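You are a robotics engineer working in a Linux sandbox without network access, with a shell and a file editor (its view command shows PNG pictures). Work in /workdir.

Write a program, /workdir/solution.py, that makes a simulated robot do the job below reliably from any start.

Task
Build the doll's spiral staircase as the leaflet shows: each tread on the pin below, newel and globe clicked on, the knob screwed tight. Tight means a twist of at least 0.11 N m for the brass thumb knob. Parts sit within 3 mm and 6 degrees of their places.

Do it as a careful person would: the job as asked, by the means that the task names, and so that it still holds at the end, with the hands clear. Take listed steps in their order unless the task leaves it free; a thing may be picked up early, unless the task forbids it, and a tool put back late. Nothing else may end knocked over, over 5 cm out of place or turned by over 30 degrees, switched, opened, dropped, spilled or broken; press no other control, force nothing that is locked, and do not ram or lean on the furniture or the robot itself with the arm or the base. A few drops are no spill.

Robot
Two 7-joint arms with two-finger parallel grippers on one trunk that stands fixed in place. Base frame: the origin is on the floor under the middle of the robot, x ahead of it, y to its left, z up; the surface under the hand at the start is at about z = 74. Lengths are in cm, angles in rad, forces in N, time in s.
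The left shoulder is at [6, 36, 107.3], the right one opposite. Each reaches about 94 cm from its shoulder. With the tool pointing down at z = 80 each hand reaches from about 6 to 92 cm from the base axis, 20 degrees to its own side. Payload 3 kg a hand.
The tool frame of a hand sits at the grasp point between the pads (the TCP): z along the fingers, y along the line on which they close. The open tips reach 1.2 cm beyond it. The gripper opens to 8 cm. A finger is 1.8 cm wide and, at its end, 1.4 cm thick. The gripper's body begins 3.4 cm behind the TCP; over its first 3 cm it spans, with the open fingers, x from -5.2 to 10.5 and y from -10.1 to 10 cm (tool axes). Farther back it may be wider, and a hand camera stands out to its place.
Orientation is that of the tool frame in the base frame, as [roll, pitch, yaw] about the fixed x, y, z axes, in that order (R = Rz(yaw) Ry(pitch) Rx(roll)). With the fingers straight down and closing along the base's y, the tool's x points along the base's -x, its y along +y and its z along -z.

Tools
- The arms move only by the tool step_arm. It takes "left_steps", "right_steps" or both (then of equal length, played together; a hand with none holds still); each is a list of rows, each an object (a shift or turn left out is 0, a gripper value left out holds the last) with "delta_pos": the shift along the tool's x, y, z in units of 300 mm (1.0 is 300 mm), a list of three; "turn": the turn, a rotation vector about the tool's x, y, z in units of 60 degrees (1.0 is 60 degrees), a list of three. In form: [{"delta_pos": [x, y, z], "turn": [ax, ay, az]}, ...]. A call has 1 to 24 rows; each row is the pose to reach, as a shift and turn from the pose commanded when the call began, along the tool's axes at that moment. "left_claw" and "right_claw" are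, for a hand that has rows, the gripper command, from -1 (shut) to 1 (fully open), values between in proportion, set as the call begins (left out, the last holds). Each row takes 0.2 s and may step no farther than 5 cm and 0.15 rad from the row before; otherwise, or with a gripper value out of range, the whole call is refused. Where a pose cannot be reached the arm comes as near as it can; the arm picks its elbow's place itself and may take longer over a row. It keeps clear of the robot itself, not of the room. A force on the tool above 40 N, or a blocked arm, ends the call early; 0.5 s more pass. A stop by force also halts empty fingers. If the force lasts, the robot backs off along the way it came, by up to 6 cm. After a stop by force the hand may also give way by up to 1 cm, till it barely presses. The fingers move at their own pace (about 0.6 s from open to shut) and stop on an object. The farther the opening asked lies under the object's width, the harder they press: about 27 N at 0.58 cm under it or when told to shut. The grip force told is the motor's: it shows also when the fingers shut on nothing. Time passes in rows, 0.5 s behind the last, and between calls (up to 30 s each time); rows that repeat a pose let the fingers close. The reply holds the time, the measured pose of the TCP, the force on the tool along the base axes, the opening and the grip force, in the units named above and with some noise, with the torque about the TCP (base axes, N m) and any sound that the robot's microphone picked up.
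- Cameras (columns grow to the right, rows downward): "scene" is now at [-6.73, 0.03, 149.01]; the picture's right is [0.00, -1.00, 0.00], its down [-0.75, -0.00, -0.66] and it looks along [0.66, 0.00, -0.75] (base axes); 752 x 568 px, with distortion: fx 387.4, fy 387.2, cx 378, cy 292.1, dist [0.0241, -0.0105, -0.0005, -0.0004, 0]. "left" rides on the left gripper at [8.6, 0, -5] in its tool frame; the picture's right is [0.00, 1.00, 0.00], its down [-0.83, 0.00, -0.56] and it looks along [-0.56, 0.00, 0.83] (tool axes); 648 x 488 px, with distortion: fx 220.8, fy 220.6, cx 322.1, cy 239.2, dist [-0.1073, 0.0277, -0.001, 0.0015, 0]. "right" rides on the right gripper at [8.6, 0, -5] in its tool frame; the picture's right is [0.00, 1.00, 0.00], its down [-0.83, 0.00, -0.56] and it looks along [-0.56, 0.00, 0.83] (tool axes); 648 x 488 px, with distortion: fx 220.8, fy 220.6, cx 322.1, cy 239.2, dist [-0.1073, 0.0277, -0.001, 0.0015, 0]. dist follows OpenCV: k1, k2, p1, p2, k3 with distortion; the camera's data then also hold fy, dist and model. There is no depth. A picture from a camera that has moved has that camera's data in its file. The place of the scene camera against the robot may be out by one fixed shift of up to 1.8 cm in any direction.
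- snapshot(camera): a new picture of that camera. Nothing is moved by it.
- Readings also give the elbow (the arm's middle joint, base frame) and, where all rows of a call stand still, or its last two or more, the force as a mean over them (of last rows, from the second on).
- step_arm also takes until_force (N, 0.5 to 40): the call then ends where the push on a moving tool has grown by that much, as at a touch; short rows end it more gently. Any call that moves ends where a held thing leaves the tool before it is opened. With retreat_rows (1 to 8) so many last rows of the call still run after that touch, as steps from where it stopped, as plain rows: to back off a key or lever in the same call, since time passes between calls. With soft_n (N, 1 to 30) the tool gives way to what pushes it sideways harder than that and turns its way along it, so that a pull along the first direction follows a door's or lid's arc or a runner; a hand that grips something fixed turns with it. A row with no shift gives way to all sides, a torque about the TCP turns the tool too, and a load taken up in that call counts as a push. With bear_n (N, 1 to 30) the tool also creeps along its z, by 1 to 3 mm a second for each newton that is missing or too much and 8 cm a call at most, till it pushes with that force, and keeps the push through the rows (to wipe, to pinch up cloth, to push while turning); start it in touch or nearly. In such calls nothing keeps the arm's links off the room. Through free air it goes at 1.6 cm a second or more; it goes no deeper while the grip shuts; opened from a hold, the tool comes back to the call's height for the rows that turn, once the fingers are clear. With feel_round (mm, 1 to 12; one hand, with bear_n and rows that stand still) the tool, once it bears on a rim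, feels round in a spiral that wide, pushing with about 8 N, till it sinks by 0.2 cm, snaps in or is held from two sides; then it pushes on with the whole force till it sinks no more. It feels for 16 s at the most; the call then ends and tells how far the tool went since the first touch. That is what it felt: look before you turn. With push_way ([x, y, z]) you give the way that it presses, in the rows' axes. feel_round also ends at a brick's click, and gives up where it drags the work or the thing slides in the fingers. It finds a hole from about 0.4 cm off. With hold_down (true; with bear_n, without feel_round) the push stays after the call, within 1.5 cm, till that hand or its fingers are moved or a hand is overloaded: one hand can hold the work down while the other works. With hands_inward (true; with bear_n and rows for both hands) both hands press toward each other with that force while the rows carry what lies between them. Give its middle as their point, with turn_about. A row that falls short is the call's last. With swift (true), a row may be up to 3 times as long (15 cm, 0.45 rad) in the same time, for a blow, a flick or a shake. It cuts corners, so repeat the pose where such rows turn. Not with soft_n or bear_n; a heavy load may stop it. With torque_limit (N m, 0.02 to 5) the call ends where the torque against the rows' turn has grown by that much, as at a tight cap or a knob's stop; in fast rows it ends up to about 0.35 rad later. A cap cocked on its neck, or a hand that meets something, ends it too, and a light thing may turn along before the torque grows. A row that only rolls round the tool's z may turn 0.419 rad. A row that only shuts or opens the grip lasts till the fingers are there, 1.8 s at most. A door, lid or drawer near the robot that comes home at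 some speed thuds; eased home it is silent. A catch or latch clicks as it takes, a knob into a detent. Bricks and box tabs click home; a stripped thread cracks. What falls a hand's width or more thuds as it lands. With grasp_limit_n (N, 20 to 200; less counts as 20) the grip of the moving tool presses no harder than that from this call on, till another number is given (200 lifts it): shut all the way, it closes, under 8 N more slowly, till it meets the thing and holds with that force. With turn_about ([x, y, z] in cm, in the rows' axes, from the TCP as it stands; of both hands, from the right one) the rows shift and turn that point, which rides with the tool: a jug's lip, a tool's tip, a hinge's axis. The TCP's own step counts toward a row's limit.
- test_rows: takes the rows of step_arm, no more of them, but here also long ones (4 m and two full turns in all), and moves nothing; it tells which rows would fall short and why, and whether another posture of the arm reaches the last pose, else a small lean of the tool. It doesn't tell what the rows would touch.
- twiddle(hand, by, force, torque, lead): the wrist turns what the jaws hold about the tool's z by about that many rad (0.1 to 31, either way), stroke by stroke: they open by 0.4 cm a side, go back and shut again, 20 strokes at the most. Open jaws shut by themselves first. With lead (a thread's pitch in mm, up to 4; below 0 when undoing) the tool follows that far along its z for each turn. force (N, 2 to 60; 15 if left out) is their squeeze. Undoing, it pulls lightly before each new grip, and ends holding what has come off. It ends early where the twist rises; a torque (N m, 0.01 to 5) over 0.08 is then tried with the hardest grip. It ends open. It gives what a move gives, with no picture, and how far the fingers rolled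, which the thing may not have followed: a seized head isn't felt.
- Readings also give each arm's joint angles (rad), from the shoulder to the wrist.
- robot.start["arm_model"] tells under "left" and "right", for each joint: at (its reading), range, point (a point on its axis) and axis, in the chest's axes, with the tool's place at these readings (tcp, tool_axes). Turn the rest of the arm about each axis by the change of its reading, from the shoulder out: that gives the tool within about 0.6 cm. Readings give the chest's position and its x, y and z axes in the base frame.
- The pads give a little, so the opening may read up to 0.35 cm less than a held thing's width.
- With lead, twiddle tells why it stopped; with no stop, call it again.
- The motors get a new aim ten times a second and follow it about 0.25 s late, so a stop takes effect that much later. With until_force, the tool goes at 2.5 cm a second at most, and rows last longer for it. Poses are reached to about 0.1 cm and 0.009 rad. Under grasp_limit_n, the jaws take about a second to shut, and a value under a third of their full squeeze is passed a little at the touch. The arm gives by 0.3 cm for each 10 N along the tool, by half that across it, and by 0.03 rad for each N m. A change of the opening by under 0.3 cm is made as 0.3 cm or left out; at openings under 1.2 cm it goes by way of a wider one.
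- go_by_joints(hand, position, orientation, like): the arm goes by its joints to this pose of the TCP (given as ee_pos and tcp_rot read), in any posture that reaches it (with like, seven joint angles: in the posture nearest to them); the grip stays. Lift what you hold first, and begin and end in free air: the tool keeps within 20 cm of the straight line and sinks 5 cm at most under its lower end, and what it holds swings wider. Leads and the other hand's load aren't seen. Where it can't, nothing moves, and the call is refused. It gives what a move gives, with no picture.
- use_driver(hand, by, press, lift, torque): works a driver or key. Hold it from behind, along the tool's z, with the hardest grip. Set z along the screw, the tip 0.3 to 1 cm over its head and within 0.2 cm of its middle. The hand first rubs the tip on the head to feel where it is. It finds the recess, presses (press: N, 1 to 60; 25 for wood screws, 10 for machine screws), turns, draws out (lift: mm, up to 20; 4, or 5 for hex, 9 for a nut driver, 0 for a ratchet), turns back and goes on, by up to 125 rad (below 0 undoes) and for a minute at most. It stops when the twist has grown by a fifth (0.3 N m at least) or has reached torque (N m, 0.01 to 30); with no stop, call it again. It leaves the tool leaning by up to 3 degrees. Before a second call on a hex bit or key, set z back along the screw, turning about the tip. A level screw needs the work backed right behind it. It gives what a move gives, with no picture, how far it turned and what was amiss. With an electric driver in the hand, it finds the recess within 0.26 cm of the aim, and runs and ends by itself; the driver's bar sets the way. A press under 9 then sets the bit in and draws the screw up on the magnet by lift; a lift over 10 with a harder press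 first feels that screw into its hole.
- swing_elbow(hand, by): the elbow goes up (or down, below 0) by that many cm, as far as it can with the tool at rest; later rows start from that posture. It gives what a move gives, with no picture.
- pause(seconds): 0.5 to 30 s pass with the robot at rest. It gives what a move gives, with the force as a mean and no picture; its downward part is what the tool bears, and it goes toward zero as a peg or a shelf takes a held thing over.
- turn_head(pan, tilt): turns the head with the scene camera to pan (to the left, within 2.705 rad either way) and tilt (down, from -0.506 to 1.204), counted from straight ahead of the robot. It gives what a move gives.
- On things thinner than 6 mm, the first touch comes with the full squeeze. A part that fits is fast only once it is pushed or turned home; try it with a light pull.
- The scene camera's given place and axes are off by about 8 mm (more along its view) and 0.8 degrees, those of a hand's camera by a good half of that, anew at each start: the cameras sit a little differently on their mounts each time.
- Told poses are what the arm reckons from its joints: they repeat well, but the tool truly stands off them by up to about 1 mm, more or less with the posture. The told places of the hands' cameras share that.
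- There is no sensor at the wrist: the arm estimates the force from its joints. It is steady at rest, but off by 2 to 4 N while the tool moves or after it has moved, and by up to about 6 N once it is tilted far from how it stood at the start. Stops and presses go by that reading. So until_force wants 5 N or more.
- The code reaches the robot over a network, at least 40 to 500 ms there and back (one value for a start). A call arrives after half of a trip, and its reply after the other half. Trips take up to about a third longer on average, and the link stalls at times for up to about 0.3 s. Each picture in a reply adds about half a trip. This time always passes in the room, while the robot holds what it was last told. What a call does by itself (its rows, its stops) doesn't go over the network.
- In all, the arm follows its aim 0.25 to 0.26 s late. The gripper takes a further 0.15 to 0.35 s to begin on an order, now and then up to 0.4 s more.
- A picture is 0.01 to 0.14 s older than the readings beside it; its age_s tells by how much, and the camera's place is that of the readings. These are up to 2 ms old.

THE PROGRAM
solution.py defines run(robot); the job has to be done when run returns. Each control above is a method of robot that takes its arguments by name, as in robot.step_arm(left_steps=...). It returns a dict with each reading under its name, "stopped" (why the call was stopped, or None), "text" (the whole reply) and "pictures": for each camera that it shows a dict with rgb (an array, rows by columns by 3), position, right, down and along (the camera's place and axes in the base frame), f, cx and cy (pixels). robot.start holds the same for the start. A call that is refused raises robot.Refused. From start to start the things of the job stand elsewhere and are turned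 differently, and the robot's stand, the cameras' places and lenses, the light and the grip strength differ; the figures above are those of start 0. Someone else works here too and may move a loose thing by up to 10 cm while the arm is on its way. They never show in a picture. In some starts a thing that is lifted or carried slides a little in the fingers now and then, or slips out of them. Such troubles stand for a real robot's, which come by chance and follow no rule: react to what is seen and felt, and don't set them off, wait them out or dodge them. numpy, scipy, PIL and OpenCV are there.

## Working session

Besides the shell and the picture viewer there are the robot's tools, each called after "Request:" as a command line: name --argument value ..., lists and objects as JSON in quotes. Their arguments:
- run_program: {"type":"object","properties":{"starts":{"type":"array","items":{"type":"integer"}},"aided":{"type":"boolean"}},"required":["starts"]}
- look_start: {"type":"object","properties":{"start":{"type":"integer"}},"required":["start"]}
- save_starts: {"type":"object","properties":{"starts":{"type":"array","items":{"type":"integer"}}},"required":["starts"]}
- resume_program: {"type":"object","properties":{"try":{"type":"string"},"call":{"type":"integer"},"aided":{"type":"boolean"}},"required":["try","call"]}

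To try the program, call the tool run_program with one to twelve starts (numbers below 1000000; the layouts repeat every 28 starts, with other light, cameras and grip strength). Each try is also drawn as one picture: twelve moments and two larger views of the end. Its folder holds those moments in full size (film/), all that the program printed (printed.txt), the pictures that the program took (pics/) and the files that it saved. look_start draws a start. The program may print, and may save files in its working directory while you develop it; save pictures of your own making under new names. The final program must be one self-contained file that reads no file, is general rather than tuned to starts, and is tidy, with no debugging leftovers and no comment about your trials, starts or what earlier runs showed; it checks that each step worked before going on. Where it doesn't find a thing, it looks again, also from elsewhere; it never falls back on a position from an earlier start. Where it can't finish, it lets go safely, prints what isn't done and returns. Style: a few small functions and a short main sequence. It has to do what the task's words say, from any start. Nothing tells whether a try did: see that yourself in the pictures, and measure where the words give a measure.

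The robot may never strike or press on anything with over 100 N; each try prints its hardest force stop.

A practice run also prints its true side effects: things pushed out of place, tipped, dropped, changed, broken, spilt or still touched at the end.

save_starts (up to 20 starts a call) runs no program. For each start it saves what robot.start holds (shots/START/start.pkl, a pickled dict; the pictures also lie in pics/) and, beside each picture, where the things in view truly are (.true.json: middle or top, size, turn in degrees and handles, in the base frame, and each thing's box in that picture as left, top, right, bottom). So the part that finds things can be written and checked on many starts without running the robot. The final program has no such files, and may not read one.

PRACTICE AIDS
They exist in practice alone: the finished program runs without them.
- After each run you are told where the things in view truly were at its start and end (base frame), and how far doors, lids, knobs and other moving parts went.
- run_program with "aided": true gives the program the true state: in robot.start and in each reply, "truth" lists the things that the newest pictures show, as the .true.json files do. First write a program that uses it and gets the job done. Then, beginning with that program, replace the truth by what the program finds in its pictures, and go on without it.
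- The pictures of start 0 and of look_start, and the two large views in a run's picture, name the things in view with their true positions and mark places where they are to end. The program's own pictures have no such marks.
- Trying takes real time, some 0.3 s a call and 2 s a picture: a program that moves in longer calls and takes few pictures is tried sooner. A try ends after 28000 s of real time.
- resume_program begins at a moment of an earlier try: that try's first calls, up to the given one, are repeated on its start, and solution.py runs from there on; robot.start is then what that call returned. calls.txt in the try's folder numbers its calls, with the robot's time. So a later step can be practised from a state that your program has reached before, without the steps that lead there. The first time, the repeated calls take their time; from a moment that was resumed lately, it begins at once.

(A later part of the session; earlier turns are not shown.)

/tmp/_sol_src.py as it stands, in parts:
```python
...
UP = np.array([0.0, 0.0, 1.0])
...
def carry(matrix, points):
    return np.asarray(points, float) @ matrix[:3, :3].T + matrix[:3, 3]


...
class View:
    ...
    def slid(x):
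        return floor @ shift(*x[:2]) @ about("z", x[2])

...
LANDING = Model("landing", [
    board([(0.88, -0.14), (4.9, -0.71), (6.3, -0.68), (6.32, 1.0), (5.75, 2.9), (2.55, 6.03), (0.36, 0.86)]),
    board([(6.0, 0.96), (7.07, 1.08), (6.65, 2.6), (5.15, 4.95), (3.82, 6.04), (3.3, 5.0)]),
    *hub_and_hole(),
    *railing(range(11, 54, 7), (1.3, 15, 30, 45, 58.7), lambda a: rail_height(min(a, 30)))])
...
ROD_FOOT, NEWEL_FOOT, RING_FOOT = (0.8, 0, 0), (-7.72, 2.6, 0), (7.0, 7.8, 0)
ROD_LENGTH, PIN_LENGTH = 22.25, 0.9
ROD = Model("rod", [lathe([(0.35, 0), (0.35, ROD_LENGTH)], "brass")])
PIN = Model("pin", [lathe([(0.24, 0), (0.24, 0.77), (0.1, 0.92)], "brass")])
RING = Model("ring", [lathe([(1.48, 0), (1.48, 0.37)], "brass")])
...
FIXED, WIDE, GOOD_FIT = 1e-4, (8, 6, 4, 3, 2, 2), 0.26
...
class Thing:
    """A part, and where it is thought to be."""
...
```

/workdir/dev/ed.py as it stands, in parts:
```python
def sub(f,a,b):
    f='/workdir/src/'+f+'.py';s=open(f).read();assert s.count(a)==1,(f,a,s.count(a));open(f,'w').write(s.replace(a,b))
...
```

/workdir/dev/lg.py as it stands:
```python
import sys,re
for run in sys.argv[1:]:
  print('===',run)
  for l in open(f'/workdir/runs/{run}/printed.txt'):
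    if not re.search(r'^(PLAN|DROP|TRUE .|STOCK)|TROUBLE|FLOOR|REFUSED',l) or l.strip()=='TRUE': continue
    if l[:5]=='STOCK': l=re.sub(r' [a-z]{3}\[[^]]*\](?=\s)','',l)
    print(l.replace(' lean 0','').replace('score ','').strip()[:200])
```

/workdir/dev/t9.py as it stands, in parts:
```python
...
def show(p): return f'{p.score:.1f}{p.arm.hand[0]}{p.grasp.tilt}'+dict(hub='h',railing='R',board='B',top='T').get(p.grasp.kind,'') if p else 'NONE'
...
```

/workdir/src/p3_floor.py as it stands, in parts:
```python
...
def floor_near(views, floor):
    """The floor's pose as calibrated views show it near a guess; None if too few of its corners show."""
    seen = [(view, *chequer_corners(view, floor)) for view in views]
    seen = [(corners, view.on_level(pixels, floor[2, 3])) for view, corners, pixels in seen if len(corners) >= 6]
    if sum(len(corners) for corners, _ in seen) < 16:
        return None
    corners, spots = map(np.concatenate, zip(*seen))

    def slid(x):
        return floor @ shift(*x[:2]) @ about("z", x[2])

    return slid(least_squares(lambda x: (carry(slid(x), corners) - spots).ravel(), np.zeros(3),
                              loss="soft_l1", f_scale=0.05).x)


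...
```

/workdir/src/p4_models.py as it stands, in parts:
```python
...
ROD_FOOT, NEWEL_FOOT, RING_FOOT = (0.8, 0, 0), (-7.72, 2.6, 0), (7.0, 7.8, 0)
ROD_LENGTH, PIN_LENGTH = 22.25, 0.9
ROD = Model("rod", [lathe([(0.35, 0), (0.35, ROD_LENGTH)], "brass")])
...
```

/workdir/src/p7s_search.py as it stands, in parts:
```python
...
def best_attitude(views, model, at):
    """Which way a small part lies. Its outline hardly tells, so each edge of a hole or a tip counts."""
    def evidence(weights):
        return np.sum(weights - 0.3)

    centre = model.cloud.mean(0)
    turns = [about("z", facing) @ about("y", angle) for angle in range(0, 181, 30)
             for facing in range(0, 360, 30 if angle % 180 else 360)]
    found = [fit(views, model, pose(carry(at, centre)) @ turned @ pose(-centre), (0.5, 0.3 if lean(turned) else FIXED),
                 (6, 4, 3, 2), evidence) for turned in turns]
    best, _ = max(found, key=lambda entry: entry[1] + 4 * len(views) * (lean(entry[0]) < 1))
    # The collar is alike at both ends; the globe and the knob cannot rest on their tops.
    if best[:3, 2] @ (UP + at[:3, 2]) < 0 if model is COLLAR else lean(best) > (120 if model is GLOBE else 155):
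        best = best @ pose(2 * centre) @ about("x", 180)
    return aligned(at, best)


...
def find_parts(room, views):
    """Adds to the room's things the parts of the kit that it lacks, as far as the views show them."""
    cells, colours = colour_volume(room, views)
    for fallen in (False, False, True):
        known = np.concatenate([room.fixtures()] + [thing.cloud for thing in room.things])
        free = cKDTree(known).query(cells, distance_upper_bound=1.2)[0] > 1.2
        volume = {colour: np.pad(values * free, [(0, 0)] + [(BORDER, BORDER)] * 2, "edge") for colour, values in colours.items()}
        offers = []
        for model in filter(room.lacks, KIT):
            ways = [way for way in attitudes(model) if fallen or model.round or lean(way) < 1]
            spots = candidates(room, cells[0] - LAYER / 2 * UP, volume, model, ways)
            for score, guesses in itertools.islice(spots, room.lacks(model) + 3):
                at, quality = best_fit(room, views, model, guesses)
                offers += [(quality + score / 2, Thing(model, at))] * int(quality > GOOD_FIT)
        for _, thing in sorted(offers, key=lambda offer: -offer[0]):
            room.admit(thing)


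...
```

```bash
cd /workdir; cat src/p9_hands.py; cat dev/main.py dev/build.py
```

```text
# ---------------------------------------------------------------- handling a part

# What to try where a part catches: shifts at the tip of its guide, turns at the pin of the tread below.
SHIFTS = [np.eye(4)] * 2 + [pose(at) for radius in (0.1, 0.2) for at in polar(radius, np.arange(0, 360, 90))]
TURNS = (0, 0, -1.5, 1.5, -3, 3)
TIGHT, LEAD = 0.16, 0.1


def refit(views, thing):
    """Updates the pose of a part at rest, which the last view must still show."""
    model = thing.model
    tilt = 0.2 if lean(thing.pose) > 1 else FIXED if model.round else 0.04
    spin = tilt if model.round else max(tilt, 0.15)
    at, _ = fit(views, model, thing.pose, ((0.4, 0.4, 0.1), (tilt, tilt, spin)))
    if fit(views[-1:], model, at, (0.05, 0.01), (2,))[1] < GOOD_FIT - 0.05:
        raise Trouble(f"the {model.name} is not where it should be")
    thing.pose = at


def locate(room, views, thing):
    """Updates the pose of a loose part; a small one may have rolled any way round."""
    if thing.model in SMALL and len(views) > 1 and not room.threaded(thing.pose):
        thing.pose, _ = best_fit(room, views, thing.model, [thing.pose])
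    refit(views, thing)


def slips(arm):
    """Ways in which the held part may have moved between the pads: a rough change, its slack, and a handicap."""
    def turned(axis, angle):
        return inverse(arm.held) @ about(axis, angle) @ arm.held

    model, swings = arm.load.model, (0, -6, 6, -14, 14, -24, 24, -36, 36, -50, 50)
    if not model.round:
        turns = [turned(axis, angle) for axis in "xz" for angle in (-6, 6)] + [turned("y", angle) for angle in swings]
        return [(np.eye(4), (0.45, 0.005), 0)] + [(at, (0.45, 0.15), 0) for at in turns]
    # One camera hardly tells how far off a round part is, so only a change that shows clearly counts.
    rock = (FIXED if model in SMALL else 0.03, FIXED, FIXED)
    slid = [(shift(z=z), ((0.01, 0.1, 0.4), rock), 0.07 + 0.1 * abs(z)) for z in (-0.8, -0.4, 0, 0.4, 0.8)]
    tipped = [(turned("y", angle), (0.25, (0.03, 0.15, FIXED)), 0.17 + min(abs(angle), 24) / 200)
              for angle in swings if model not in SMALL]
    return [(np.eye(4), ((0.01, 0.1, 0.02), rock), 0)] + slid + tipped


def measure_hold(arm, views=None):
    """Updates the pose of the held part in the tool's frame, and tells if the pictures show it."""
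    views, found = [view.from_tool(arm.held) for view in views or [arm.view()]], []
    for guess, slack, handicap in slips(arm):
        change, quality = fit(views, arm.load.model, guess, slack, WIDE)
        found.append((quality - handicap - min(0.005 * apart(change, np.eye(4))[1], 0.12), change, quality))
    _, change, quality = max(found, key=lambda entry: entry[0])
    if quality > 0.2:
        arm.held = arm.held @ change
    return quality > 0.2


def side_look(room, arm, thing, facings):
    """A picture of a part from as near to one of some directions as the hand can get."""
    for height, angle, facing in itertools.product((6, 9), (0, -25, 25, -45, 45), facings):
        goal = tool(thing.middle + height * UP, facing + angle)
        if np.min(room.margins(arm, [goal], arm.opening)) > 1 and room.reach(arm, goal):
            return [arm.view()]
    return []


def take(room, plan):
    """Picks a part up, after looks at it from above and from close by, unless these show it to lie otherwise."""
    arm, thing, grasp, start = plan.arm, plan.thing, plan.grasp, plan.start
    room.park(arm.other)
    arm.wide = grasp.opening
    arm.grip(arm.wide)
    sides = [[90], [180], [270]] if thing.model is GLOBE else [[90, 270]] if thing.model.round else []
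    views = [view for side in sides for view in side_look(room, arm, thing, heading(start @ grasp.pose) + np.array(side))]
    for height in (LOOK_HEIGHT, 3.0):
        room.travel(arm, backed(start @ grasp.pose, height))
        views.append(arm.view())
        locate(room, views, thing)
        start = aligned(plan.start, thing.pose) if thing.model.round else thing.pose
        if apart(start, plan.start)[1] > 15:
            return False
    if arm.glide(start @ grasp.pose, 0.6, until_force=9)["stopped"]:
        raise Trouble(f"the fingers met something on the way to the {thing.model.name}")
    held = inverse(arm.pose) @ start
    arm.grip(0)
    if not max(grasp.width - 0.6, EMPTY) < arm.opening < grasp.width + 0.4:
        raise Trouble(f"the fingers missed the {thing.model.name}")
    arm.load, arm.held = thing, held
    lift(room, arm)
    return True


def lift(room, arm):
    """Raises the held part off whatever it stands or is threaded on."""
    height = max(3.0, room.threaded(arm.pose @ arm.held) + 1.5)
    if arm.glide(moved(arm.pose, height * UP), 0.8, until_force=15)["stopped"]:
        raise Trouble(f"the {arm.load.model.name} does not come up freely")


def let_go(arm):
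    """Opens the fingers, draws them back and finds where the part has come to rest."""
    thing, start, views = arm.load, arm.pose, []
    thing.pose, arm.load = start @ arm.held, None
    arm.grip(arm.wide)
    for height in (3.0, LOOK_HEIGHT):
        arm.glide(backed(start, height), 1.0)
        views.append(arm.view())
    return views


def look_at_guide(room, arm, place, target):
    """Measures the hold and the guide in the same pictures, from either side; gives the target corrected."""
    views = []
    for side in (-1, 1):
        offsets = ([polar(3, side * angle, place.rise + 0.8) for angle in (90, 45, 135)] if place.model.round else
                   [polar(3.7, 22 + side * angle, place.rise - 1.5) for angle in (54, 90, 120)])
        stands = [arm.to_hold(target @ pose(offset)) for offset in offsets]
        gaps, spare = room.margins(arm, stands, arm.opening)
        if any(room.reach(arm, stand) for stand in itertools.compress(stands, (gaps > 0.5) & (spare > 0.5))):
            views.append(arm.view())
    if not views:
        room.travel(arm, arm.to_hold(target, place.rise + 3))
        views.append(arm.view())
    if not measure_hold(arm, views):
        raise Trouble(f"the {place.model.name} does not show in the fingers")
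    target, guide = room.track_floor(views) @ target, room.floor @ place.guide.pose
    slack = ((0.3, 0.3, 0.05) if len(views) > 1 else 0.05, FIXED)
    at, quality = fit(views, place.guide.model, guide, slack)
    return moved(target, (at - guide)[:3, 3] * [1, 1, 0] * (quality > GOOD_FIT))


def lower(arm, target, top, bottom, nudges):
    """Lowers the held part from one height over its target to another; where it catches, tries beside that."""
    for nudge in nudges:
        if not arm.glide(arm.to_hold(target @ nudge, top), 0.6, until_force=8)["stopped"]:
            arm.glide(arm.to_hold(target @ nudge, bottom - 0.15), 0.25, until_force=6)
        measure_hold(arm)
        if arm.height_over(target) < bottom + min(0.33, (top - bottom) / 4):
            return
        arm.glide(moved(arm.pose, 1.2 * UP), 0.6)
        measure_hold(arm)
    raise Trouble(f"the {arm.load.model.name} does not go down into its place")


def pin_bearing(room, place):
    """How far round from a tread's seat the pin below stands, since each tread tips a little in its play."""
    stairs = [thing.pose for thing in room.things if thing.placed and thing.model is TREAD]
    if not stairs:
        return 0.0
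    x, y, _ = (inverse(place.pose) @ max(stairs, key=lambda at: at[2, 3]))[:3, :3] @ (BOSS + RISE * UP)
    return np.clip(np.degrees(np.arctan2(y, x)), -3, 3)


def press(arm, force, rows=2, **options):
    """Bears straight down with the held part."""
    return arm.follow([arm.pose] * rows, bear_n=force, push_way=(-arm.pose[2, :3]).tolist(), **options)


def feel_in(arm, target, rise):
    """Lowers a small held part onto the rod, which stands `rise` high; where it rests on the tip, feels round."""
    def is_down(height):
        offset = (arm.pose @ arm.held - target)[:3, 3]
        return np.hypot(*offset[:2]) < 0.4 and offset[2] < height

    for _ in range(3):
        if not arm.glide(arm.to_hold(target, rise + 0.5), 0.6, until_force=8)["stopped"]:
            arm.glide(arm.to_hold(target, -0.15), 0.25, until_force=6)
        measure_hold(arm)
        if is_down(min(rise - 0.35, 0.35)):
            return
        sank = "sank" in (press(arm, 8, feel_round=4)["stopped"] or "")
        measure_hold(arm)
        if sank and is_down(min(rise + 0.1, 0.45)):
            return
        arm.glide(moved(arm.pose, 1.2 * UP), 0.6)
        measure_hold(arm)
    raise Trouble(f"the {arm.load.model.name} does not find its way on")


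def click(arm):
    """Pushes the held part straight down, and tells if it has snapped on."""
    for force in (15, 26, 30):
        if "snap" not in arm.heard:
            press(arm, force, 8)
    return "snap" in arm.heard


def start_thread(arm, target, rise):
    """Sets the held knob on the rod and turns it until a light pull no longer lifts it."""
    for attempt in range(3):
        feel_in(arm, target @ about("z", 50 * attempt), rise)
        knob = arm.pose @ arm.held
        arm.follow([arm.to_hold(knob @ about("z", -angle)) for angle in range(8, 65 + 50 * attempt, 8)])
        if arm.glide(moved(arm.pose, 0.7 * UP), 0.15, until_force=7)["stopped"]:
            return
    raise Trouble("the knob does not take to its thread")


def thread_on(room, arm, place, target):
    """Slides a held tread down the rod and onto the pin of the one below."""
    lower(arm, target, place.rise + 0.5, place.rise - 1.7, SHIFTS)
    bearing = pin_bearing(room, place)
    lower(arm, target, 1.3, 0, [about("z", bearing + angle) for angle in TURNS])
    arm.glide(arm.to_hold(target), 0.25, until_force=6)


def put(room, plan):
    """Brings the held part down its guide into its place, makes it fast if it is of that kind, and lets go."""
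    arm, thing, place, model = plan.arm, plan.thing, plan.place, plan.thing.model
    target, top = look_at_guide(room, arm, place, plan.target), place.rise + 0.5
    way = [arm.to_hold(target, height) for height in np.linspace(0, top, 8)]
    if np.min(room.margins(arm, way, arm.wide, with_load=False)) < 0.1:
        raise Trouble(f"the {model.name} sits too far askew in the fingers")
    room.travel(arm, arm.to_hold(target, top + 0.7))
    arm.heard = ""
    if model is KNOB:
        start_thread(arm, target, place.rise)
    elif model is COLLAR:
        feel_in(arm, target, place.rise)
    elif model.round:
        lower(arm, target, top, 0, SHIFTS)
    else:
        thread_on(room, arm, place, target)
    # A part that is held from the side is only set on its pin; it is taken again from above for the click.
    thing.placed = model is KNOB or model in CLICKING and lean(arm.pose) > 140 and click(arm)
    views = let_go(arm)
    if not thing.placed:
        thing.pose = moved(target, max((thing.pose - target)[2, 3], 0) * UP)
        refit(views, thing)
    if not place.is_filled():
        raise Trouble(f"the {model.name} does not sit right yet")


def set_down(room, arm, *wanted):
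    """Puts the held part on the mat: where it is wanted, else upright on a free spot, else as it hangs."""
    model = arm.load.model
    upright = (at @ spin for at in mat_poses(room, model, 12) for spin in SPINS[::4 if model.round else 36])
    hanging = (next(grounded(room, model, tool(spot, facing) @ arm.held))
               for spot in open_spots(room, model, 12) for facing in range(0, 360, 45))
    for target in itertools.chain(wanted, upright, hanging):
        roomy = np.min(room.margins(arm, [arm.to_hold(target, 0.5)], arm.wide, with_load=False)) > 0.2
        if roomy and room.reach(arm, arm.to_hold(target, 2.0)):
            measure_hold(arm)
            arm.glide(arm.to_hold(target, -0.3), 0.25, until_force=6)
            thing, views = arm.load, let_go(arm)
            thing.pose = target
            return locate(room, views, thing)
    raise Trouble(f"no room to set the {model.name} down")


def screw_tight(room):
    """Turns the knob down its thread until the twist has risen to the tight mark."""
    knob, grasp = next(thing for thing in room.things if thing.model is KNOB), GRASPS[KNOB][0]
    over = pose(knob.pose[:3, 3] + 2 * UP) @ about("z", 180) @ grasp.pose
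    arm = max(room.arms, key=lambda arm: min(room.margins(arm, [over], grasp.opening)[1][0], 4) - room.is_parked(arm))
    room.park(arm.other)
    arm.wide = grasp.opening
    arm.grip(arm.wide)
    # The wrist starts from the middle of its range.
    room.travel(arm, over @ about("z", arm.side * np.degrees(arm.postures(over)[0, 6] - arm.limits[6].mean())))
    for _ in range(6):
        at = pose(knob.pose[:3, 3]) @ about("z", heading(arm.pose)) @ grasp.pose
        if arm.glide(at, 0.6, until_force=9)["stopped"]:
            raise Trouble("the fingers met something on the way to the knob")
        reply = arm.call("twiddle", hand=arm.hand, by=13, torque=TIGHT, lead=10 * LEAD)
        knob.pose = moved(knob.pose, -LEAD * float(reply.get("fingers rolled", 0)) / (2 * np.pi) * UP)
        if reply["stopped"]:
            break
    arm.grip(arm.wide)
    arm.glide(moved(arm.pose, 3 * UP), 1.0)
    if "torque asked" not in (reply["stopped"] or "") or room.threaded(knob.pose) < 0.5:
        raise Trouble("the knob is not screwed down tight")


# ---------------------------------------------------------------- the job

def places(room):
    """The leaflet's steps, in its order."""
    def place(model, seat, guide, tilt=90):
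        grasps = [grasp for grasp in GRASPS[model] if grasp.kind in ("rail", "waist") and abs(grasp.tilt) <= tilt]
        return Place(room, model, seat, guide, grasps)

    def on_rod(model, height, angle=0, tilt=90):
        tip = Thing(rod_tip(np.clip(ROD_LENGTH - height, 1, 6)), rod @ shift(z=ROD_LENGTH))
        return place(model, rod @ shift(z=height) @ about("z", angle), tip, tilt)

    ring, pin, rod = (pose(foot) for foot in (RING_FOOT, NEWEL_FOOT, ROD_FOOT))
    yield place(TOPIARY, ring, Thing(RING, ring))
    yield place(NEWEL, pin, Thing(PIN, pin))
    yield place(GLOBE, pin @ shift(z=6.3), Thing(NEWEL, pin))
    for step, model in enumerate([TREAD] * 11 + [LANDING]):
        yield on_rod(model, RISE * step, 180 + STEP_TURN * step)
    yield on_rod(COLLAR, 12 * RISE)
    yield on_rod(KNOB, ROD_LENGTH - 0.25, tilt=0)


def free_hand(room, arm):
    """Gets a hand empty and clear, setting down what it still holds."""
    with contextlib.suppress(Trouble):
        arm.follow([arm.pose])
        if arm.load:
            lift(room, arm)
            set_down(room, arm)
    if arm.load:
        arm.glide(moved(arm.pose, (TABLE_Z - arm.pose[2, 3]) * UP), 0.5, until_force=6)
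        let_go(arm)
    if room.margins(arm, [arm.pose], arm.opening)[0][0] < 1:
        arm.grip(max(arm.opening, arm.wide))
        arm.glide(backed(arm.pose, 5), 1.0)


def fill(room, place):
    """Does one step of the leaflet, starting afresh from a look round whenever something goes wrong."""
    in_doubt, room.setbacks = False, []
    for _ in range(20):
        plan = None
        try:
            if in_doubt:
                for arm in room.arms:
                    free_hand(room, arm)
                look_again(room, place)
                in_doubt = False
            if place.is_filled():
                return
            plan = choose(room, place)
            if not take(room, plan):
                continue
            if plan.place is place:
                return put(room, plan)
            set_down(room, plan.arm, plan.target)
        except Trouble as trouble:
            print(f"{trouble}; looking again")
            in_doubt = True
            room.setbacks.append(plan and (plan.arm, plan.grasp))
            if len(room.setbacks) > 6:
                break
    raise Trouble(f"the {place.model.name} could not be put in its place")


def tighten(room):
    for _ in range(3):
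        try:
            return screw_tight(room)
        except Trouble as trouble:
            print(f"{trouble}; trying again")
            for arm in room.arms:
                free_hand(room, arm)
    raise Trouble("the knob could not be screwed tight")


def run(robot):
    room = Room(robot)
    try:
        get_bearings(room)
        steps = list(places(room))
        room.finished = [Thing(place.model, place.pose) for place in steps]
        for place in steps:
            fill(room, place)
        tighten(room)
        print("The staircase stands and its knob is tight.")
    except Trouble as trouble:
        missing = {model.name: count - sum(thing.placed and thing.model is model for thing in room.things)
                   for model, count in KIT.items()}
        print(f"Not done: {trouble}. The knob is not tight; not in place:", {k: n for k, n in missing.items() if n})
    for arm in room.arms if room.floor is not None else ():
        with contextlib.suppress(Trouble):
            free_hand(room, arm)
            room.park(arm)
QUIET|={'spot_pads'}
_choose=choose
def choose(room,place):
    t=time.time();p=_choose(room,place)
    print(f'PLAN c{room.robot.calls} {place.model.name} z{place.pose[2,3]-room.floor[2,3]:.1f} {"" if p.place is place else "STOPOVER "+p.thing.model.name+" "}{p.arm.hand} {p.grasp.kind} {p.grasp.tilt} score {p.score:.2f} from {p.thing.pose[:3,3].round(1)} lean {lean(p.thing.pose):.0f} ({time.time()-t:.0f}s)')
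    return p
_stock=take_stock
def take_stock(room,*a,**k):
    _stock(room,*a,**k)
    print('STOCK c%d'%room.robot.calls,'lacks',[m.name for m in KIT if room.lacks(m)],' '.join(f'{t.model.name[:3]}{t.middle.round(1).tolist()}'+(f'L{lean(t.pose):.0f}' if lean(t.pose)>3 else '') for t in room.things if not t.placed))
_run=run;_gb=get_bearings
def get_bearings(room):
    if room.floor is None: _gb(room);save_state(room);print('floor',room.floor[:3,3],heading(room.floor))
def run(robot):
    global Room
    robot=Spy(robot);room,more=load_state(robot)
    if room: Room=lambda r:room
    _run(robot);summary()
LOG=[]
def summary():
    print('SUMMARY t',SPY[0].time,'calls',SPY[0].calls,'|',' | '.join(LOG))
QUIET|={'best_attitude','best_of','<listcomp>'}
_cal=calibrate
def calibrate(views,z):
    r=_cal(views,z);pickle.dump(([_dump(v) for v in views],r),open('views.pkl','wb'));return r
QUIET|={'measure_hold'}
_mh=measure_hold
def measure_hold(arm,views=None):
    views=views or [arm.view()];before=arm.held;ok=_mh(arm,views);vs=[v.from_tool() for v in views]
    w=arm.pose@arm.held
    note('hold',vs,arm.load.model,arm.held,_fit(vs,arm.load.model,arm.held,(.02,.002),(2,))[1],before,w=(w[:3,3]-FLOOR[0][:3,3]).round(2).tolist()+rpy(w).tolist(),g=arm.opening)
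    return ok
FLOOR=[None];_fill=fill
def fill(room,place):
    FLOOR[0]=room.floor;c=room.robot.calls;_fill(room,place)
    if room.robot.calls>c: save_state(room)
_call=Arm.call
def _armcall(self,control,**k):
    r=_call(self,control,**k)
    if control=='twiddle' or 'feel_round' in k: print('   FELT',self.robot.calls,[l for l in r['text'].split('\n') if l.startswith(('fingers','strokes','the '))],self.pose[:3,3],self.opening)
    return r
Arm.call=_armcall
_refit=refit
def refit(views,thing):
    before=thing.pose
    try: return _refit(views,thing)
    finally:
        if thing.model in SMALL: note('refit',views,thing.model,thing.pose,_fit(views[-1:],thing.model,thing.pose,(.05,.01),(2,))[1],before)
_tf=Room.track_floor
def _track(self,views,guess=None):
    before=self.floor;c=_tf(self,views,guess);FLOOR[0]=self.floor
    if apart(before,self.floor)[0]>.2 or apart(before,self.floor)[1]>.5: print('   FLOOR c%d'%self.robot.calls,self.floor[:2,3].round(2),round(heading(self.floor),1))
    return c
Room.track_floor=_track
import glob,sys
def source(*extra):
    s=''.join(open(f).read() for f in sorted(glob.glob('/workdir/src/p*.py')))
    for e in extra: s+='\n\n'+open(e if e.startswith('/') else '/workdir/dev/'+e).read()
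    return s
if __name__=='__main__':
    s=source(*sys.argv[1:]).rstrip()+'\n';compile(s,'solution','exec')
    open('/workdir/solution.py','w').write(s)
```

```bash
cd /workdir; sed -n 105,222p src/p7_room.py; cat dev/devhooks.py; cat dev/vw.py dev/ed.py dev/replan.py dev/st.py
```

```text
            self.things.append(thing)

    def fixtures(self):
        """Points on the rod, the ring and the floor's rim."""
        along = np.linspace(-4, 4, 25)
        rim = np.array([point for a in along for b in (-4, 4) for point in ((a, b, 0), (b, a, 0))]) * [*SQUARE, 0]
        return carry(self.floor, np.concatenate([rim, ROD.cloud + ROD_FOOT, RING.cloud + RING_FOOT]))

    def obstacles(self, arm, skip):
        """Points on the base, the parked other hand and all parts but one."""
        clouds = [self.fixtures(), carry(self.parking(arm.other), box_corners(BODY))]
        return np.concatenate(clouds + [thing.cloud for thing in self.things if thing is not skip])

    def threaded(self, at):
        """How far down the rod a part at some pose is; 0 if it is not on it."""
        x, y, z = (inverse(self.on_floor(ROD_FOOT)) @ at)[:3, 3]
        return max(ROD_LENGTH - z, 0) * (np.hypot(x, y) < 0.7)

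    def shoulder_gaps(self, points):
        """How far points are from the foot and the shoulder of either arm."""
        distance = np.min([np.linalg.norm((points - arm.pivots[0])[..., :2], axis=-1) for arm in self.arms], 0)
        return distance - np.interp(points[..., 2] - self.arms[0].pivots[0, 2], (-20, -8, 12, 30), (10, 15, 15, 10))

    def ground_gaps(self, tools, opening):
        """The gap under the hand at tool poses; the fingertips may come much nearer than the rest."""
        tips, body = ride(tools, box_corners(finger_boxes(opening))), ride(tools, box_corners(BODY))
        return np.minimum(8 * (tips[..., 2] - self.level(tips, 0.3) - 0.05).min(1),
                          (body[..., 2] - self.level(body)).min(1))

    def margins(self, arm, tools, opening, grasped=None, with_load=True, joints=None):
        """The gap round an arm at tool poses, and its reach to spare; the fingers may be near a part to be grasped."""
        tools, boxes = np.array(tools), BODY + finger_boxes(opening)
        points, corners = self.obstacles(arm, arm.load), ride(tools, box_corners(boxes))
        links, spare = arm.limbs(arm.postures(tools) if joints is None else joints, tools)
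        tree = cKDTree(points)
        link_gaps = [self.wall_gaps(links), links[..., 2] - TABLE_Z, tree.query(links, distance_upper_bound=12)[0]]
        gaps = [box_gaps(tools, boxes, points), self.ground_gaps(tools, opening), self.wall_gaps(corners).min(1),
                self.shoulder_gaps(corners).min(1), np.min(link_gaps, (0, 2)) - LINK_RADIUS]
        if arm.load and with_load:
            load = ride(tools @ arm.held, arm.load.model.cloud)
            gaps += [self.wall_gaps(load).min(1), tree.query(load, distance_upper_bound=4)[0].min(1)]
        if grasped:
            gaps.append(3 * box_gaps(tools, boxes, grasped.cloud))
        return np.minimum.reduce(gaps), spare

    def reach(self, arm, goal):
        """Takes a hand to a goal, and tells if there was a clear way."""
        return Trip(self, arm, goal).go()

    def travel(self, arm, goal):
        if not self.reach(arm, goal):
            raise Trouble(f"no clear way for the {arm.hand} arm")

    def parking(self, arm):
        return tool((68, self.floor[1, 3] + 46 * arm.side, TABLE_Z + 34), 180)

    def is_parked(self, arm):
        return apart(arm.pose, self.parking(arm))[0] < 1

    def park(self, arm):
        """Takes a hand out of the way, to its own side; if need be the robot finds the way itself."""
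        goal = self.parking(arm)
        if not (self.is_parked(arm) or self.reach(arm, goal)):
            arm.glide(moved(arm.pose, 8 * UP), 1.0, until_force=10)
            if not arm.swing(goal, arm.postures(goal)[0]):
                raise Trouble(f"the {arm.hand} arm cannot get out of the way")


class Trip:
    """A move through free air that ends in the posture with which the goal was planned."""

    def __init__(self, room, arm, goal):
        self.room, self.arm, self.goal = room, arm, goal
        self.posture, self.ends = arm.postures(goal)[0], np.array([arm.pose, goal])
        margins = np.array(room.margins(arm, self.ends, arm.opening, joints=np.array([arm.joints, self.posture])))
        self.end_margins = np.minimum(0.7 * margins, margins - 0.1)

    def is_clear(self, tools, joints):
        """Whether the arm keeps a gap and some reach to spare; less will do near an end that is itself tight."""
        away = np.linalg.norm(tools[:, None, :2, 3] - self.ends[:, :2, 3], axis=2)
        wanted = np.minimum((self.end_margins[:, None] + 0.15 * away).min(2), [[2.0], [0.2]])
        return np.all(np.array(self.room.margins(self.arm, tools, self.arm.opening, joints=joints)) > wanted)

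    def straight(self, joints, start, end):
        """The posture at the end of a straight move, if that is clear."""
        distance, angle = apart(start, end)
        if max(distance, angle) < 0.2:
            return joints
        path = np.array(line(start, end, np.linspace(0, 1, int(distance / 2.5 + angle / 12) + 3)[1:]))
        trail = self.arm.track(joints, path)
        return trail[-1] if self.is_clear(path, trail) else None

    def suits(self, joints, wanted):
        """Whether a posture is near enough to another; with the upper arm upright, joints 1 and 3 act as one."""
        if joints is None:
            return False
        off = joints - wanted
        off[[0, 2]] = off[0] + off[2], off[0] * np.sin(wanted[1])
        return np.abs(off).max() < 0.15 + 0.1 * np.clip(self.end_margins[0, 1], 0, 2)

    def swings(self, joints, wanted):
        """Postures a short swing apart that lead to another without sagging; none if that way is not clear."""
        arm = self.arm
        stops = np.linspace(joints, wanted, int(np.abs(wanted - joints).max() / 1.3) + 2)
        tools = arm.forward(stops)[0]
        tools[:, 2, 3] = np.maximum(tools[:, 2, 3], np.linspace(*tools[[0, -1], 2, 3], len(stops)))
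        stops = np.array([arm.track(stop, [at, at])[-1] for stop, at in zip(stops, tools)])
        trail = np.concatenate([np.linspace(a, b, int(np.abs(b - a).sum() / 0.2) + 3)[1:]
                                for a, b in zip(stops, stops[1:])])
        return stops[1:] if self.is_clear(arm.forward(trail)[0], trail) else stops[:0]

    def crossings(self):
        """Poses over the hand and over the goal between which to cross, the low and direct ones first."""
        arm, goal = self.arm, self.goal
        hanging = 1 + goal[2, 3] - carry(goal @ arm.held, arm.load.model.cloud)[:, 2].min() if arm.load else 3.0
        home = arm.pivots[0] + [45, 0, 0]
        for height in np.arange(max(self.ends[:, 2, 3].min(), TABLE_Z + 10 + hanging), TABLE_Z + 50, 4):
            for pull in (0, 0.2, 0.6):
import pickle,time,os,inspect
np.set_printoptions(precision=3,suppress=True,linewidth=200)
NOTE=[0];SPY=[None];SAVED=set()
_bal=View.balance
def _balance(self,cast): self.cast=cast;return _bal(self,cast)
View.balance=_balance
_vinit=View.__init__
def _init(self,*a,**k):
    _vinit(self,*a,**k);self.key=SPY[0].calls if SPY[0] else 0
View.__init__=_init
def _dump(v): return dict(key=v.key,hand=v.hand,tool=v.tool,opening=v.opening,focus=v.focus,centre=v.centre,dist=v.dist,camera=v.camera,told=v.told,cast=v.cast)
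def rpy(at):
    h=heading(at);return np.r_[unit(np.cross(UP,at[:3,2]))[:2]*lean(at),h].round(1)
def note(tag,views,model,at,quality,guess=None,**more):
    NOTE[0]+=1
    pickle.dump(dict(tag=tag,views=[_dump(v) for v in views],model=model.name,at=at,quality=quality,guess=guess,**more),open(f'note{NOTE[0]:03d}.pkl','wb'))
    d='' if guess is None else f'd {(at[:3,3]-guess[:3,3]).round(2)} {np.degrees(turn_vector(at[:3,:3]@guess[:3,:3].T)).round(1)}'
    print(f'[{NOTE[0]}] c{SPY[0].calls} {tag} {model.name} '+('' if tag=='hold' else f'at {at[:3,3].round(2)} {rpy(at)} ')+f'{d} q {quality:.2f}',*[f'{k} {v}' for k,v in more.items()])
_fit=fit
def fit(views,model,guess,*a,**k):
    at,q=_fit(views,model,guess,*a,**k)
    if len(views)<=4 and a[1:]!=((2,),) and inspect.stack(0)[1].function not in QUIET: note(inspect.stack(0)[1].function,views,model,at,q,guess)
    return at,q
QUIET={'setup','confirm','best_fit'}
_tinit=Trouble.__init__
def _trouble(self,*a): _tinit(self,*a);print('   TROUBLE c%d'%SPY[0].calls,*a);LOG.append('c%d %s'%(SPY[0].calls,a[0]))
Trouble.__init__=_trouble
class Spy:
    def __init__(s,robot): s._r=robot;s.start=robot.start;s.Refused=robot.Refused;s.calls=0;s.time=robot.start.get('time_s');s.truth={};s.last=None;SPY[0]=s
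    def __getattr__(s,name):
        f=getattr(s._r,name)
        def g(**k):
            s.calls+=1
            try: r=f(**k)
            except s.Refused as e: s.calls-=1;print('   REFUSED',s.calls,name,e);LOG.append('c%d refused %s'%(s.calls,name));raise
            if name=='go_by_joints': print('   SWING',s.calls,'off',np.round(np.array(r[k['hand']+'_joint angles'])-k['like'],2),'q2 %.2f'%k['like'][1],'dt %.1f'%(r['time_s']-s.time))
            s.time=r.get('time_s',s.time);s.last=r
            for t in r.get('truth') or []: s.truth[(t['name'],tuple(t['centre']))]=t
            if 'left_joint angles' in r: open('joints.txt','a').write(repr([s.calls]+[[r[h+k] for k in ('_ee_pos','_tcp_rot','_joint angles','_force')] for h in HANDS])+'\n')
            if r.get('stopped'): print('   STOP',s.calls,name,r['stopped'][:24] if 'as much as was asked' in r['stopped'] else r['stopped'][:200])
            snd=[l for l in r['text'].split('\n') if 'sound' in l.lower() or 'heard' in l.lower()]
            if snd: print('   SOUND',s.calls,snd)
            return r
        return g
MODELS={m.name:m for m in (TREAD,LANDING,NEWEL,GLOBE,TOPIARY,COLLAR,KNOB)}
def state_key(r): return '%.1f_%.0f'%(r['time_s'],r['left_ee_pos'][1])
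def save_state(room,**more):
    r=room.robot;r.readings=r.pause(seconds=0.5)
    st=dict(leaflet=room.leaflet,floor=room.floor,arms=[(a.mount,a.cast) for a in room.arms],things=[(t.model.name,t.pose,t.placed) for t in room.things],calls=r.calls,pegs=room.pegs,model=r.start['arm_model'],more=more,note=NOTE[0])
    os.makedirs('/workdir/states',exist_ok=True)
    pickle.dump(st,open('/workdir/states/%s.pkl'%state_key(r.readings),'wb'));pickle.dump(st,open('state%03d.pkl'%r.calls,'wb'));print('STATE call',r.calls,'time',r.time)
def load_state(robot):
    t=robot.start['time_s'];f='/workdir/states/%s.pkl'%state_key(robot.start)
    if t==0 or not os.path.exists(f): return None,None
    st=pickle.load(open(f,'rb'));robot.start=dict(robot.start,arm_model=st['model']);robot.calls=st['calls'];NOTE[0]=st['note']
    room=Room(robot);room.floor=st['floor'];room.pegs=st.get('pegs',room.pegs);room.leaflet=st['leaflet'] if 'leaflet' in st else room.floor@pickle.load(open('/workdir/dev/leaflets.pkl','rb'))[tuple(np.round(room.floor[:2,3]+.1).astype(int).tolist())]
    for a,(m,c) in zip(room.arms,st['arms']): a.mount,a.cast=m,c
    room.things=[Thing(MODELS[n],p,pl) for n,p,pl in st['things']]
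    return room,st['more']
import sys;sys.path.insert(0,'/workdir/dev')
from st import *
def views_of(run,c0,c1,room):
    J={}
    for l in open(rundir(run)+'/joints.txt'): d=eval(l);J[d[0]]=d
    out=[]
    for c,f in sorted(picmap(run).items()):
        if c0<=c<=c1 and 'scene' not in f:
            hand='left' if 'left' in f else 'right';arm=room.arms[HANDS.index(hand)];d=J[max(k for k in J if k<=c)][1+HANDS.index(hand)]
            p=json.load(open(f[:-4]+'.json'));p['rgb']=cv2.imread(f)[...,::-1]
            out.append(View(p,hand,pose(d[0],Rotation.from_euler('xyz',d[1]).as_matrix())).correct(arm.mount).balance(arm.cast))
    return out
if __name__=='__main__':
  for run,c0,c1 in (('035_start105',76,116),('033_start105',505,544),('033_start90',719,760)):
    room=state(run,-1);V=views_of(run,c0,c1,room);S=[spot_floor(v,TABLE_Z) for v in V]
    print(run,len(V),[(round(float(s),2),f[:2,3].round(1).tolist(),round(heading(f))) for s,f in S])
    for g in (room.floor,max(S,key=lambda s:s[0])[1]):
        f=floor_near(V,g);seen=[(v,*chequer_corners(v,g)) for v in V]
        r=np.concatenate([np.linalg.norm(carry(f,c)-v.on_level(p,f[2,3]),axis=1) for v,c,p in seen if len(c)>=6]);print(f[:2,3],heading(f),len(r),(r<.15).sum())
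def sub(f,a,b):
    f='/workdir/src/'+f+'.py';s=open(f).read();assert s.count(a)==1,(f,a,s.count(a));open(f,'w').write(s.replace(a,b))
def between(f,a,b,new):
    f='/workdir/src/'+f+'.py';s=open(f).read();i=s.index(a);j=s.index(b,i);open(f,'w').write(s[:i]+new+s[j:])
"""python replan.py RUN:CALL ... : plan the rest of the job from a recorded state"""
import sys;sys.path.insert(0,'/workdir/dev')
from st import *
for a in sys.argv[1:]:
  run,c,*n=a.split(':');room=state(run,int(c));out=[];t0=time.time();k=0
  for place in places(room):
    if place.is_filled(): continue
    k+=1
    if n and k>int(n[0]): break
    o=place.model.name[:3]+':'
    for _ in range(6):
        try: p=choose(room,place)
        except Trouble as e: o+='NONE';t=place.loose()[0];t.pose,t.placed=place.pose,True;break
        o+=show(p) if p.place is place else f'({p.thing.model.name[:3]}L{lean(p.thing.pose):.0f}>{lean(p.target):.0f} {show(p)})'
        p.thing.pose=p.target
        if p.place is place: p.thing.placed=True;break
    out.append(o)
  print(a,' '.join(out),round(time.time()-t0),flush=True)
import sys;sys.path.insert(0,'/workdir/dev')
from notes import *
NAMES={m.name:m for m in KIT}
class R: pass
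import os
LEAF=pickle.load(open('/workdir/dev/leaf.pkl','rb')) if os.path.exists('/workdir/dev/leaf.pkl') else {}
def state(run,call=None):
    fs=sorted(glob.glob(rundir(run)+'/state*.pkl'));f=fs[-1] if call is None else rundir(run)+'/state%03d.pkl'%call if call>=0 else fs[0]
    st=pickle.load(open(f,'rb'));r=R();r.start=dict(pickle.load(open('/workdir/shots/0/start.pkl','rb')),arm_model=st['model']);room=Room(r);room.floor=st['floor']
    room.leaflet=st['leaflet'] if 'leaflet' in st else LEAF.get(int(run.split('start')[1])%28,room.on_floor((12,0,-2.3)))
    for a,(m,c) in zip(room.arms,st['arms']): a.mount,a.cast=m,c;a.pose=room.parking(a)
    room.things=[Thing(NAMES[n],p,pl) for n,p,pl in st['things']]
    room.finished=[Thing(p.model,p.pose) for p in places(room)]
    return room
def show(p): return f'{p.score:.1f}{p.arm.hand[0]}{p.grasp.tilt}'+dict(hub='h',railing='R',board='B',top='T').get(p.grasp.kind,'') if p else 'NONE'
```

```bash
cd /workdir; cat > /tmp/e1.py <<'EOF'
import sys;sys.path.insert(0,'/workdir/dev')
from ed import *
sub('p3_floor','''None if too few of its corners show."""''','''None if too few of its corners agree on it."""''')
sub('p3_floor','''    return slid(least_squares(lambda x: (carry(slid(x), corners) - spots).ravel(), np.zeros(3),
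                              loss="soft_l1", f_scale=0.05).x)
''','''    found = least_squares(lambda x: (carry(slid(x), corners) - spots).ravel(), np.zeros(3), loss="soft_l1", f_scale=0.05)
    agreeing = np.linalg.norm(found.fun.reshape(-1, 3), axis=1) < 0.15
    return slid(found.x) if agreeing.mean() > 0.55 else None
''')
sub('p9_hands','place.rise + 0.8) for angle','place.rise + 1.7) for angle')
sub('p9_hands','for z in (-0.8, -0.4, 0, 0.4, 0.8)]','for z in (-1.2, -0.8, -0.4, 0, 0.4, 0.8)]')
sub('p7_room','''"""Points on the rod, the ring and the floor's rim."""''','''"""Points on the rod, the ring, the pin and the floor's rim."""''')
sub('p7_room','''        return carry(self.floor, np.concatenate([rim, ROD.cloud + ROD_FOOT, RING.cloud + RING_FOOT]))
''','''        brass = [ROD.cloud + ROD_FOOT, RING.cloud + RING_FOOT, PIN.cloud + NEWEL_FOOT]
        return carry(self.floor, np.concatenate([rim, *brass]))
''')
sub('p7s_search','''                offers += [(quality + score / 2, Thing(model, at))] * int(quality > GOOD_FIT)
''','''                # A tread's outline also suits one half of the landing.
                merit = (quality + score / 2) * (1.25 if model is LANDING else 1)
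                offers += [(merit, Thing(model, at))] * int(quality > GOOD_FIT)
''')
sub('p7s_search','@ (UP + at[:3, 2]) < 0','@ (UP + 0.5 * at[:3, 2]) < 0')
sub('p4_models','ROD_LENGTH, PIN_LENGTH = 22.25, 0.9','ROD_LENGTH = 22.25')
EOF
python /tmp/e1.py; OMP_NUM_THREADS=1 timeout 500 python dev/vw.py 2>&1 | cut -c1-400; python dev/lg.py 033_start58 033_start86 032_start58 2>/dev/null | head -60; ls runs
```

```text
035_start105 18 [(0.54, [73.8, -9.6], 9), (0.24, [78.6, -8.8], 9), (0.19, [80.6, -6.0], 9), (0.67, [73.8, -9.6], 9), (0.66, [73.8, -9.6], 9), (0.64, [74.2, -9.6], 9), (0.66, [73.8, -9.6], 9), (0.7, [73.8, -9.6], 9), (0.52, [74.2, -9.2], 9), (0.36, [73.8, -9.6], 9), (0.25, [79.4, -13.6], 9), (0.57, [73.8, -9.6], 9), (0.54, [74.2, -9.6], 9), (0.61, [73.8, -9.6], 9), (0.64, [73.8, -9.6], 9), (0.65, [
Traceback (most recent call last):
  File "/workdir/dev/vw.py", line 19, in <module>
    r=np.concatenate([np.linalg.norm(carry(f,c)-v.on_level(p,f[2,3]),axis=1) for v,c,p in seen if len(c)>=6]);print(f[:2,3],heading(f),len(r),(r<.15).sum())
                                     ~~~~~^^^^^
  File "/tmp/_sol_src.py", line 60, in carry
    return np.asarray(points, float) @ matrix[:3, :3].T + matrix[:3, 3]
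                                       ~~~~~~^^^^^^^^
TypeError: 'NoneType' object is not subscriptable
=== 033_start58
003_start5
004_start0
005_start0
006_start0
007_start10
007_start3
007_start5
007_start7
008_start10
008_start14
008_start17
008_start21
008_start3
008_start5
009_start0
010_start0
011_start0
012_start0
013_start0
014_start0
015_start0
016_start0
017_start0
018_start0
019_start0
020_start0
021_start17
022_start0
023_start0
024_start0
025_start0
026_start0
027_start0
028_start31
028_start33
028_start35
028_start38
029_start0
030_start17
031_start40
031_start42
031_start48
031_start51
031_start53
031_start58
031_start59
031_start63
032_start68
032_start70
032_start73
032_start76
032_start79
032_start81
032_start86
032_start87
033_start101
033_start104
033_start105
033_start114
033_start88
033_start90
033_start96
033_start97
034_start101
034_start105
034_start114
034_start42
034_start51
034_start59
034_start88
034_start97
035_start101
035_start105
035_start114
035_start42
035_start51
035_start59
035_start88
035_start97
```

```bash
cd /workdir; for r in 031_start58 032_start86 033_start114 035_start114; do echo == $r; grep -E "PLAN|TROUBLE|STOCK|SUMMARY" runs/$r/printed.txt | grep -iE "globe|TROUBLE" | cut -c1-220 | head -14; done
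```

```text
== 031_start58
PLAN c126 globe z6.3 right waist 0 score 1.83 from [43.  11.1 74. ] lean 0 (1s)
   TROUBLE c156 the globe does not click on
PLAN c222 globe z6.3 left waist 0 score 2.07 from [49.9  1.9 74.9] lean 0 (1s)
   TROUBLE c237 the globe does not show in the fingers
   TROUBLE c249 the globe is not where it should be
PLAN c296 globe z6.3 left waist 0 score 2.03 from [49.9  1.3 74.9] lean 0 (1s)
   TROUBLE c309 the globe does not come up freely
PLAN c364 globe z6.3 right waist 0 score 2.02 from [50.2  1.8 74.9] lean 0 (1s)
   TROUBLE c396 the globe does not click on
PLAN c460 globe z6.3 right waist 15 score 1.69 from [49.9  2.  74.9] lean 0 (2s)
   TROUBLE c474 the globe does not come up freely
   TROUBLE c485 the globe is not where it should be
PLAN c532 globe z6.3 left waist 0 score 1.67 from [50.1  2.5 74.9] lean 0 (2s)
   TROUBLE c543 the globe does not come up freely
== 032_start86
PLAN c126 globe z6.3 right waist 15 score 1.75 from [43.1 11.1 74.1] lean 0 (1s)
   TROUBLE c177 the globe does not find its way on
PLAN c233 globe z6.3 STOPOVER tread left rail 30 score 2.10 from [ 61.3 -18.1  75. ] lean 0 (13s)
PLAN c257 globe z6.3 left ball 0 score 0.45 from [ 54.5 -22.7  76. ] lean 96 (15s)
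   TROUBLE c290 the globe does not click on
   TROUBLE c292 no room to set the globe down
PLAN c343 globe z6.3 right waist 0 score 2.05 from [57.7  4.6 82.7] lean 0 (2s)
SUMMARY t 2012.5 calls 889 | c177 the globe does not find its way on | c290 the globe does not click on | c292 no room to set the globe down
== 033_start114
PLAN c126 globe z6.3 STOPOVER tread right rail 45 score 2.10 from [52.8 23.2 75. ] lean 0 (9s)
PLAN c147 globe z6.3 right ball 0 score 0.14 from [43.8 10.8 74.7] lean 75 (7s)
   TROUBLE c167 the fingers met something on the way to the globe
   TROUBLE c216 the fingers cannot get at the globe
   TROUBLE c262 the fingers cannot get at the globe
   TROUBLE c310 the fingers cannot get at the globe
   TROUBLE c356 the fingers cannot get at the globe
PLAN c402 globe z6.3 left ball 0 score 0.08 from [43.8 10.8 74.7] lean 76 (6s)
   TROUBLE c420 the fingers met something on the way to the globe
   TROUBLE c467 the fingers cannot get at the globe
   TROUBLE c467 the globe could not be put in its place
SUMMARY t 1034.1 calls 470 | c167 the fingers met something on the way to the globe | c216 the fingers cannot get at the globe | c262 the fingers cannot get at the globe | c310 the fingers cannot get at the globe | c356 
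== 035_start114
PLAN c76 globe z6.3 STOPOVER globe left top 0 score 0.58 from [43.7 10.8 74.7] lean 70 (109s)
   TROUBLE c93 the fingers met something on the way to the globe
SUMMARY t 1167.2 calls 496 | OK | c93 the fingers met something on the way to the globe | GAVE UP | DROP tread | OK | DROP tread | OK | DROP knob | OK
```

```bash
cd /workdir; OMP_NUM_THREADS=1 timeout 560 python dev/replan.py 035_start88:205:1 035_start88:296:1 035_start88:387:1; grep -E "PLAN|TROUBLE|STOCK|STATE" runs/035_start88/printed.txt | cut -c1-330 | tail -40
```

```text
035_start88:205:1 new:2.7l0 0
035_start88:296:1 new:2.7l0 0
035_start88:387:1 new:2.7l0 1
STOCK c48 lacks [] kno[47.6, -23.9, 75.4] new[53.8, -8.6, 78.5] top[55.7, 1.1, 77.6] col[58.1, -13.5, 76.0] glo[57.3, -6.6, 75.9] tre[63.5, -40.4, 78.7] tre[56.5, -28.7, 78.7] tre[64.2, -26.6, 78.7] tre[60.4, 10.9, 78.8] tre[74.6, 21.7, 78.8] tre[64.0, 23.1, 78.8] tre[76.9, -23.9, 78.7] tre[50.4, -44.6, 78.7] lan[78.9, -37.7, 78
STATE call 49 time 107.5
PLAN c49 topiary z0.0 left waist -15 score 2.06 from [55.7  1.1 75.1] lean 0 (1s)
STOCK c112 lacks [] kno[47.6, -23.9, 75.4] new[53.8, -8.6, 78.5] col[58.1, -13.5, 76.0] glo[57.3, -6.6, 76.0] top[61.4, 0.8, 79.0] tre[63.5, -40.4, 78.7] tre[64.2, -26.6, 78.7] tre[56.5, -28.7, 78.7] tre[60.4, 10.9, 78.8] tre[74.6, 21.6, 78.7] tre[64.0, 23.1, 78.7] tre[76.9, -23.9, 78.8] tre[50.4, -44.6, 78.7] lan[78.9, -37.7, 7
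STATE call 113 time 249.1
PLAN c113 topiary z0.0 left waist -15 score 2.05 from [61.4  0.8 76.4] lean 0 (1s)
STATE call 142 time 305.1
PLAN c142 tread z0.0 right rail 55 score 2.40 from [47.8  1.5 74.7] lean 18 (2s)
STOCK c204 lacks [] kno[47.6, -23.9, 75.4] new[53.8, -8.6, 78.5] col[58.1, -13.5, 76.0] glo[57.3, -6.6, 76.0] tre[63.5, -40.5, 78.7] tre[64.2, -26.6, 78.7] tre[56.5, -28.7, 78.7] tre[60.4, 10.9, 78.7] tre[74.6, 21.7, 78.7] tre[64.0, 23.1, 78.7] tre[50.4, -44.6, 78.7] tre[76.9, -23.9, 78.7] lan[78.9, -37.7, 78.7] tre[63.4, 33.0, 
STATE call 205 time 441.9
PLAN c205 tread z0.0 right rail 55 score 2.39 from [ 60.6 -38.6  75. ] lean 0 (4s)
STATE call 234 time 509.0
PLAN c234 landing z17.6 right rail 30 score 2.59 from [ 79.8 -33.8  75. ] lean 0 (0s)
STOCK c295 lacks [] kno[47.6, -23.8, 75.4] new[53.8, -8.6, 78.6] glo[57.3, -6.6, 76.0] col[58.1, -13.5, 76.0] tre[64.2, -26.6, 78.7] tre[56.5, -28.7, 78.7] tre[74.6, 21.7, 78.8] tre[60.4, 10.9, 78.8] tre[64.0, 23.1, 78.8] tre[50.4, -44.5, 78.7] tre[63.4, 33.0, 78.2]L17 tre[51.3, 27.0, 78.7] tre[76.7, -24.1, 78.7] lan[73.0, -21.3
STATE call 296 time 642.3
PLAN c296 tread z1.6 right rail 55 score 2.39 from [ 47. -44.  75.] lean 0 (2s)
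STATE call 327 time 708.2
PLAN c327 knob z22.0 right waist 0 score 2.07 from [ 47.6 -23.8  74.1] lean 0 (1s)
STOCK c386 lacks [] new[53.8, -8.6, 78.6] glo[57.3, -6.6, 76.0] col[58.1, -13.5, 76.0] kno[58.2, -16.6, 76.3] tre[56.5, -28.7, 78.8] tre[64.2, -26.6, 78.8] tre[60.4, 10.9, 78.8] tre[74.6, 21.7, 78.8] tre[64.0, 23.1, 78.8] tre[63.4, 33.0, 78.3]L17 tre[51.3, 27.0, 78.8] tre[76.7, -24.1, 78.7] tre[63.7, -0.2, 76.9]L99 lan[73.0, -21
STATE call 387 time 842.8
PLAN c387 knob z22.0 STOPOVER knob right waist -15 score 1.42 from [ 58.2 -16.6  75. ] lean 0 (2s)
PLAN c406 knob z22.0 right waist 0 score 2.39 from [ 70.4 -37.9  75. ] lean 0 (1s)
STATE call 434 time 943.5
```

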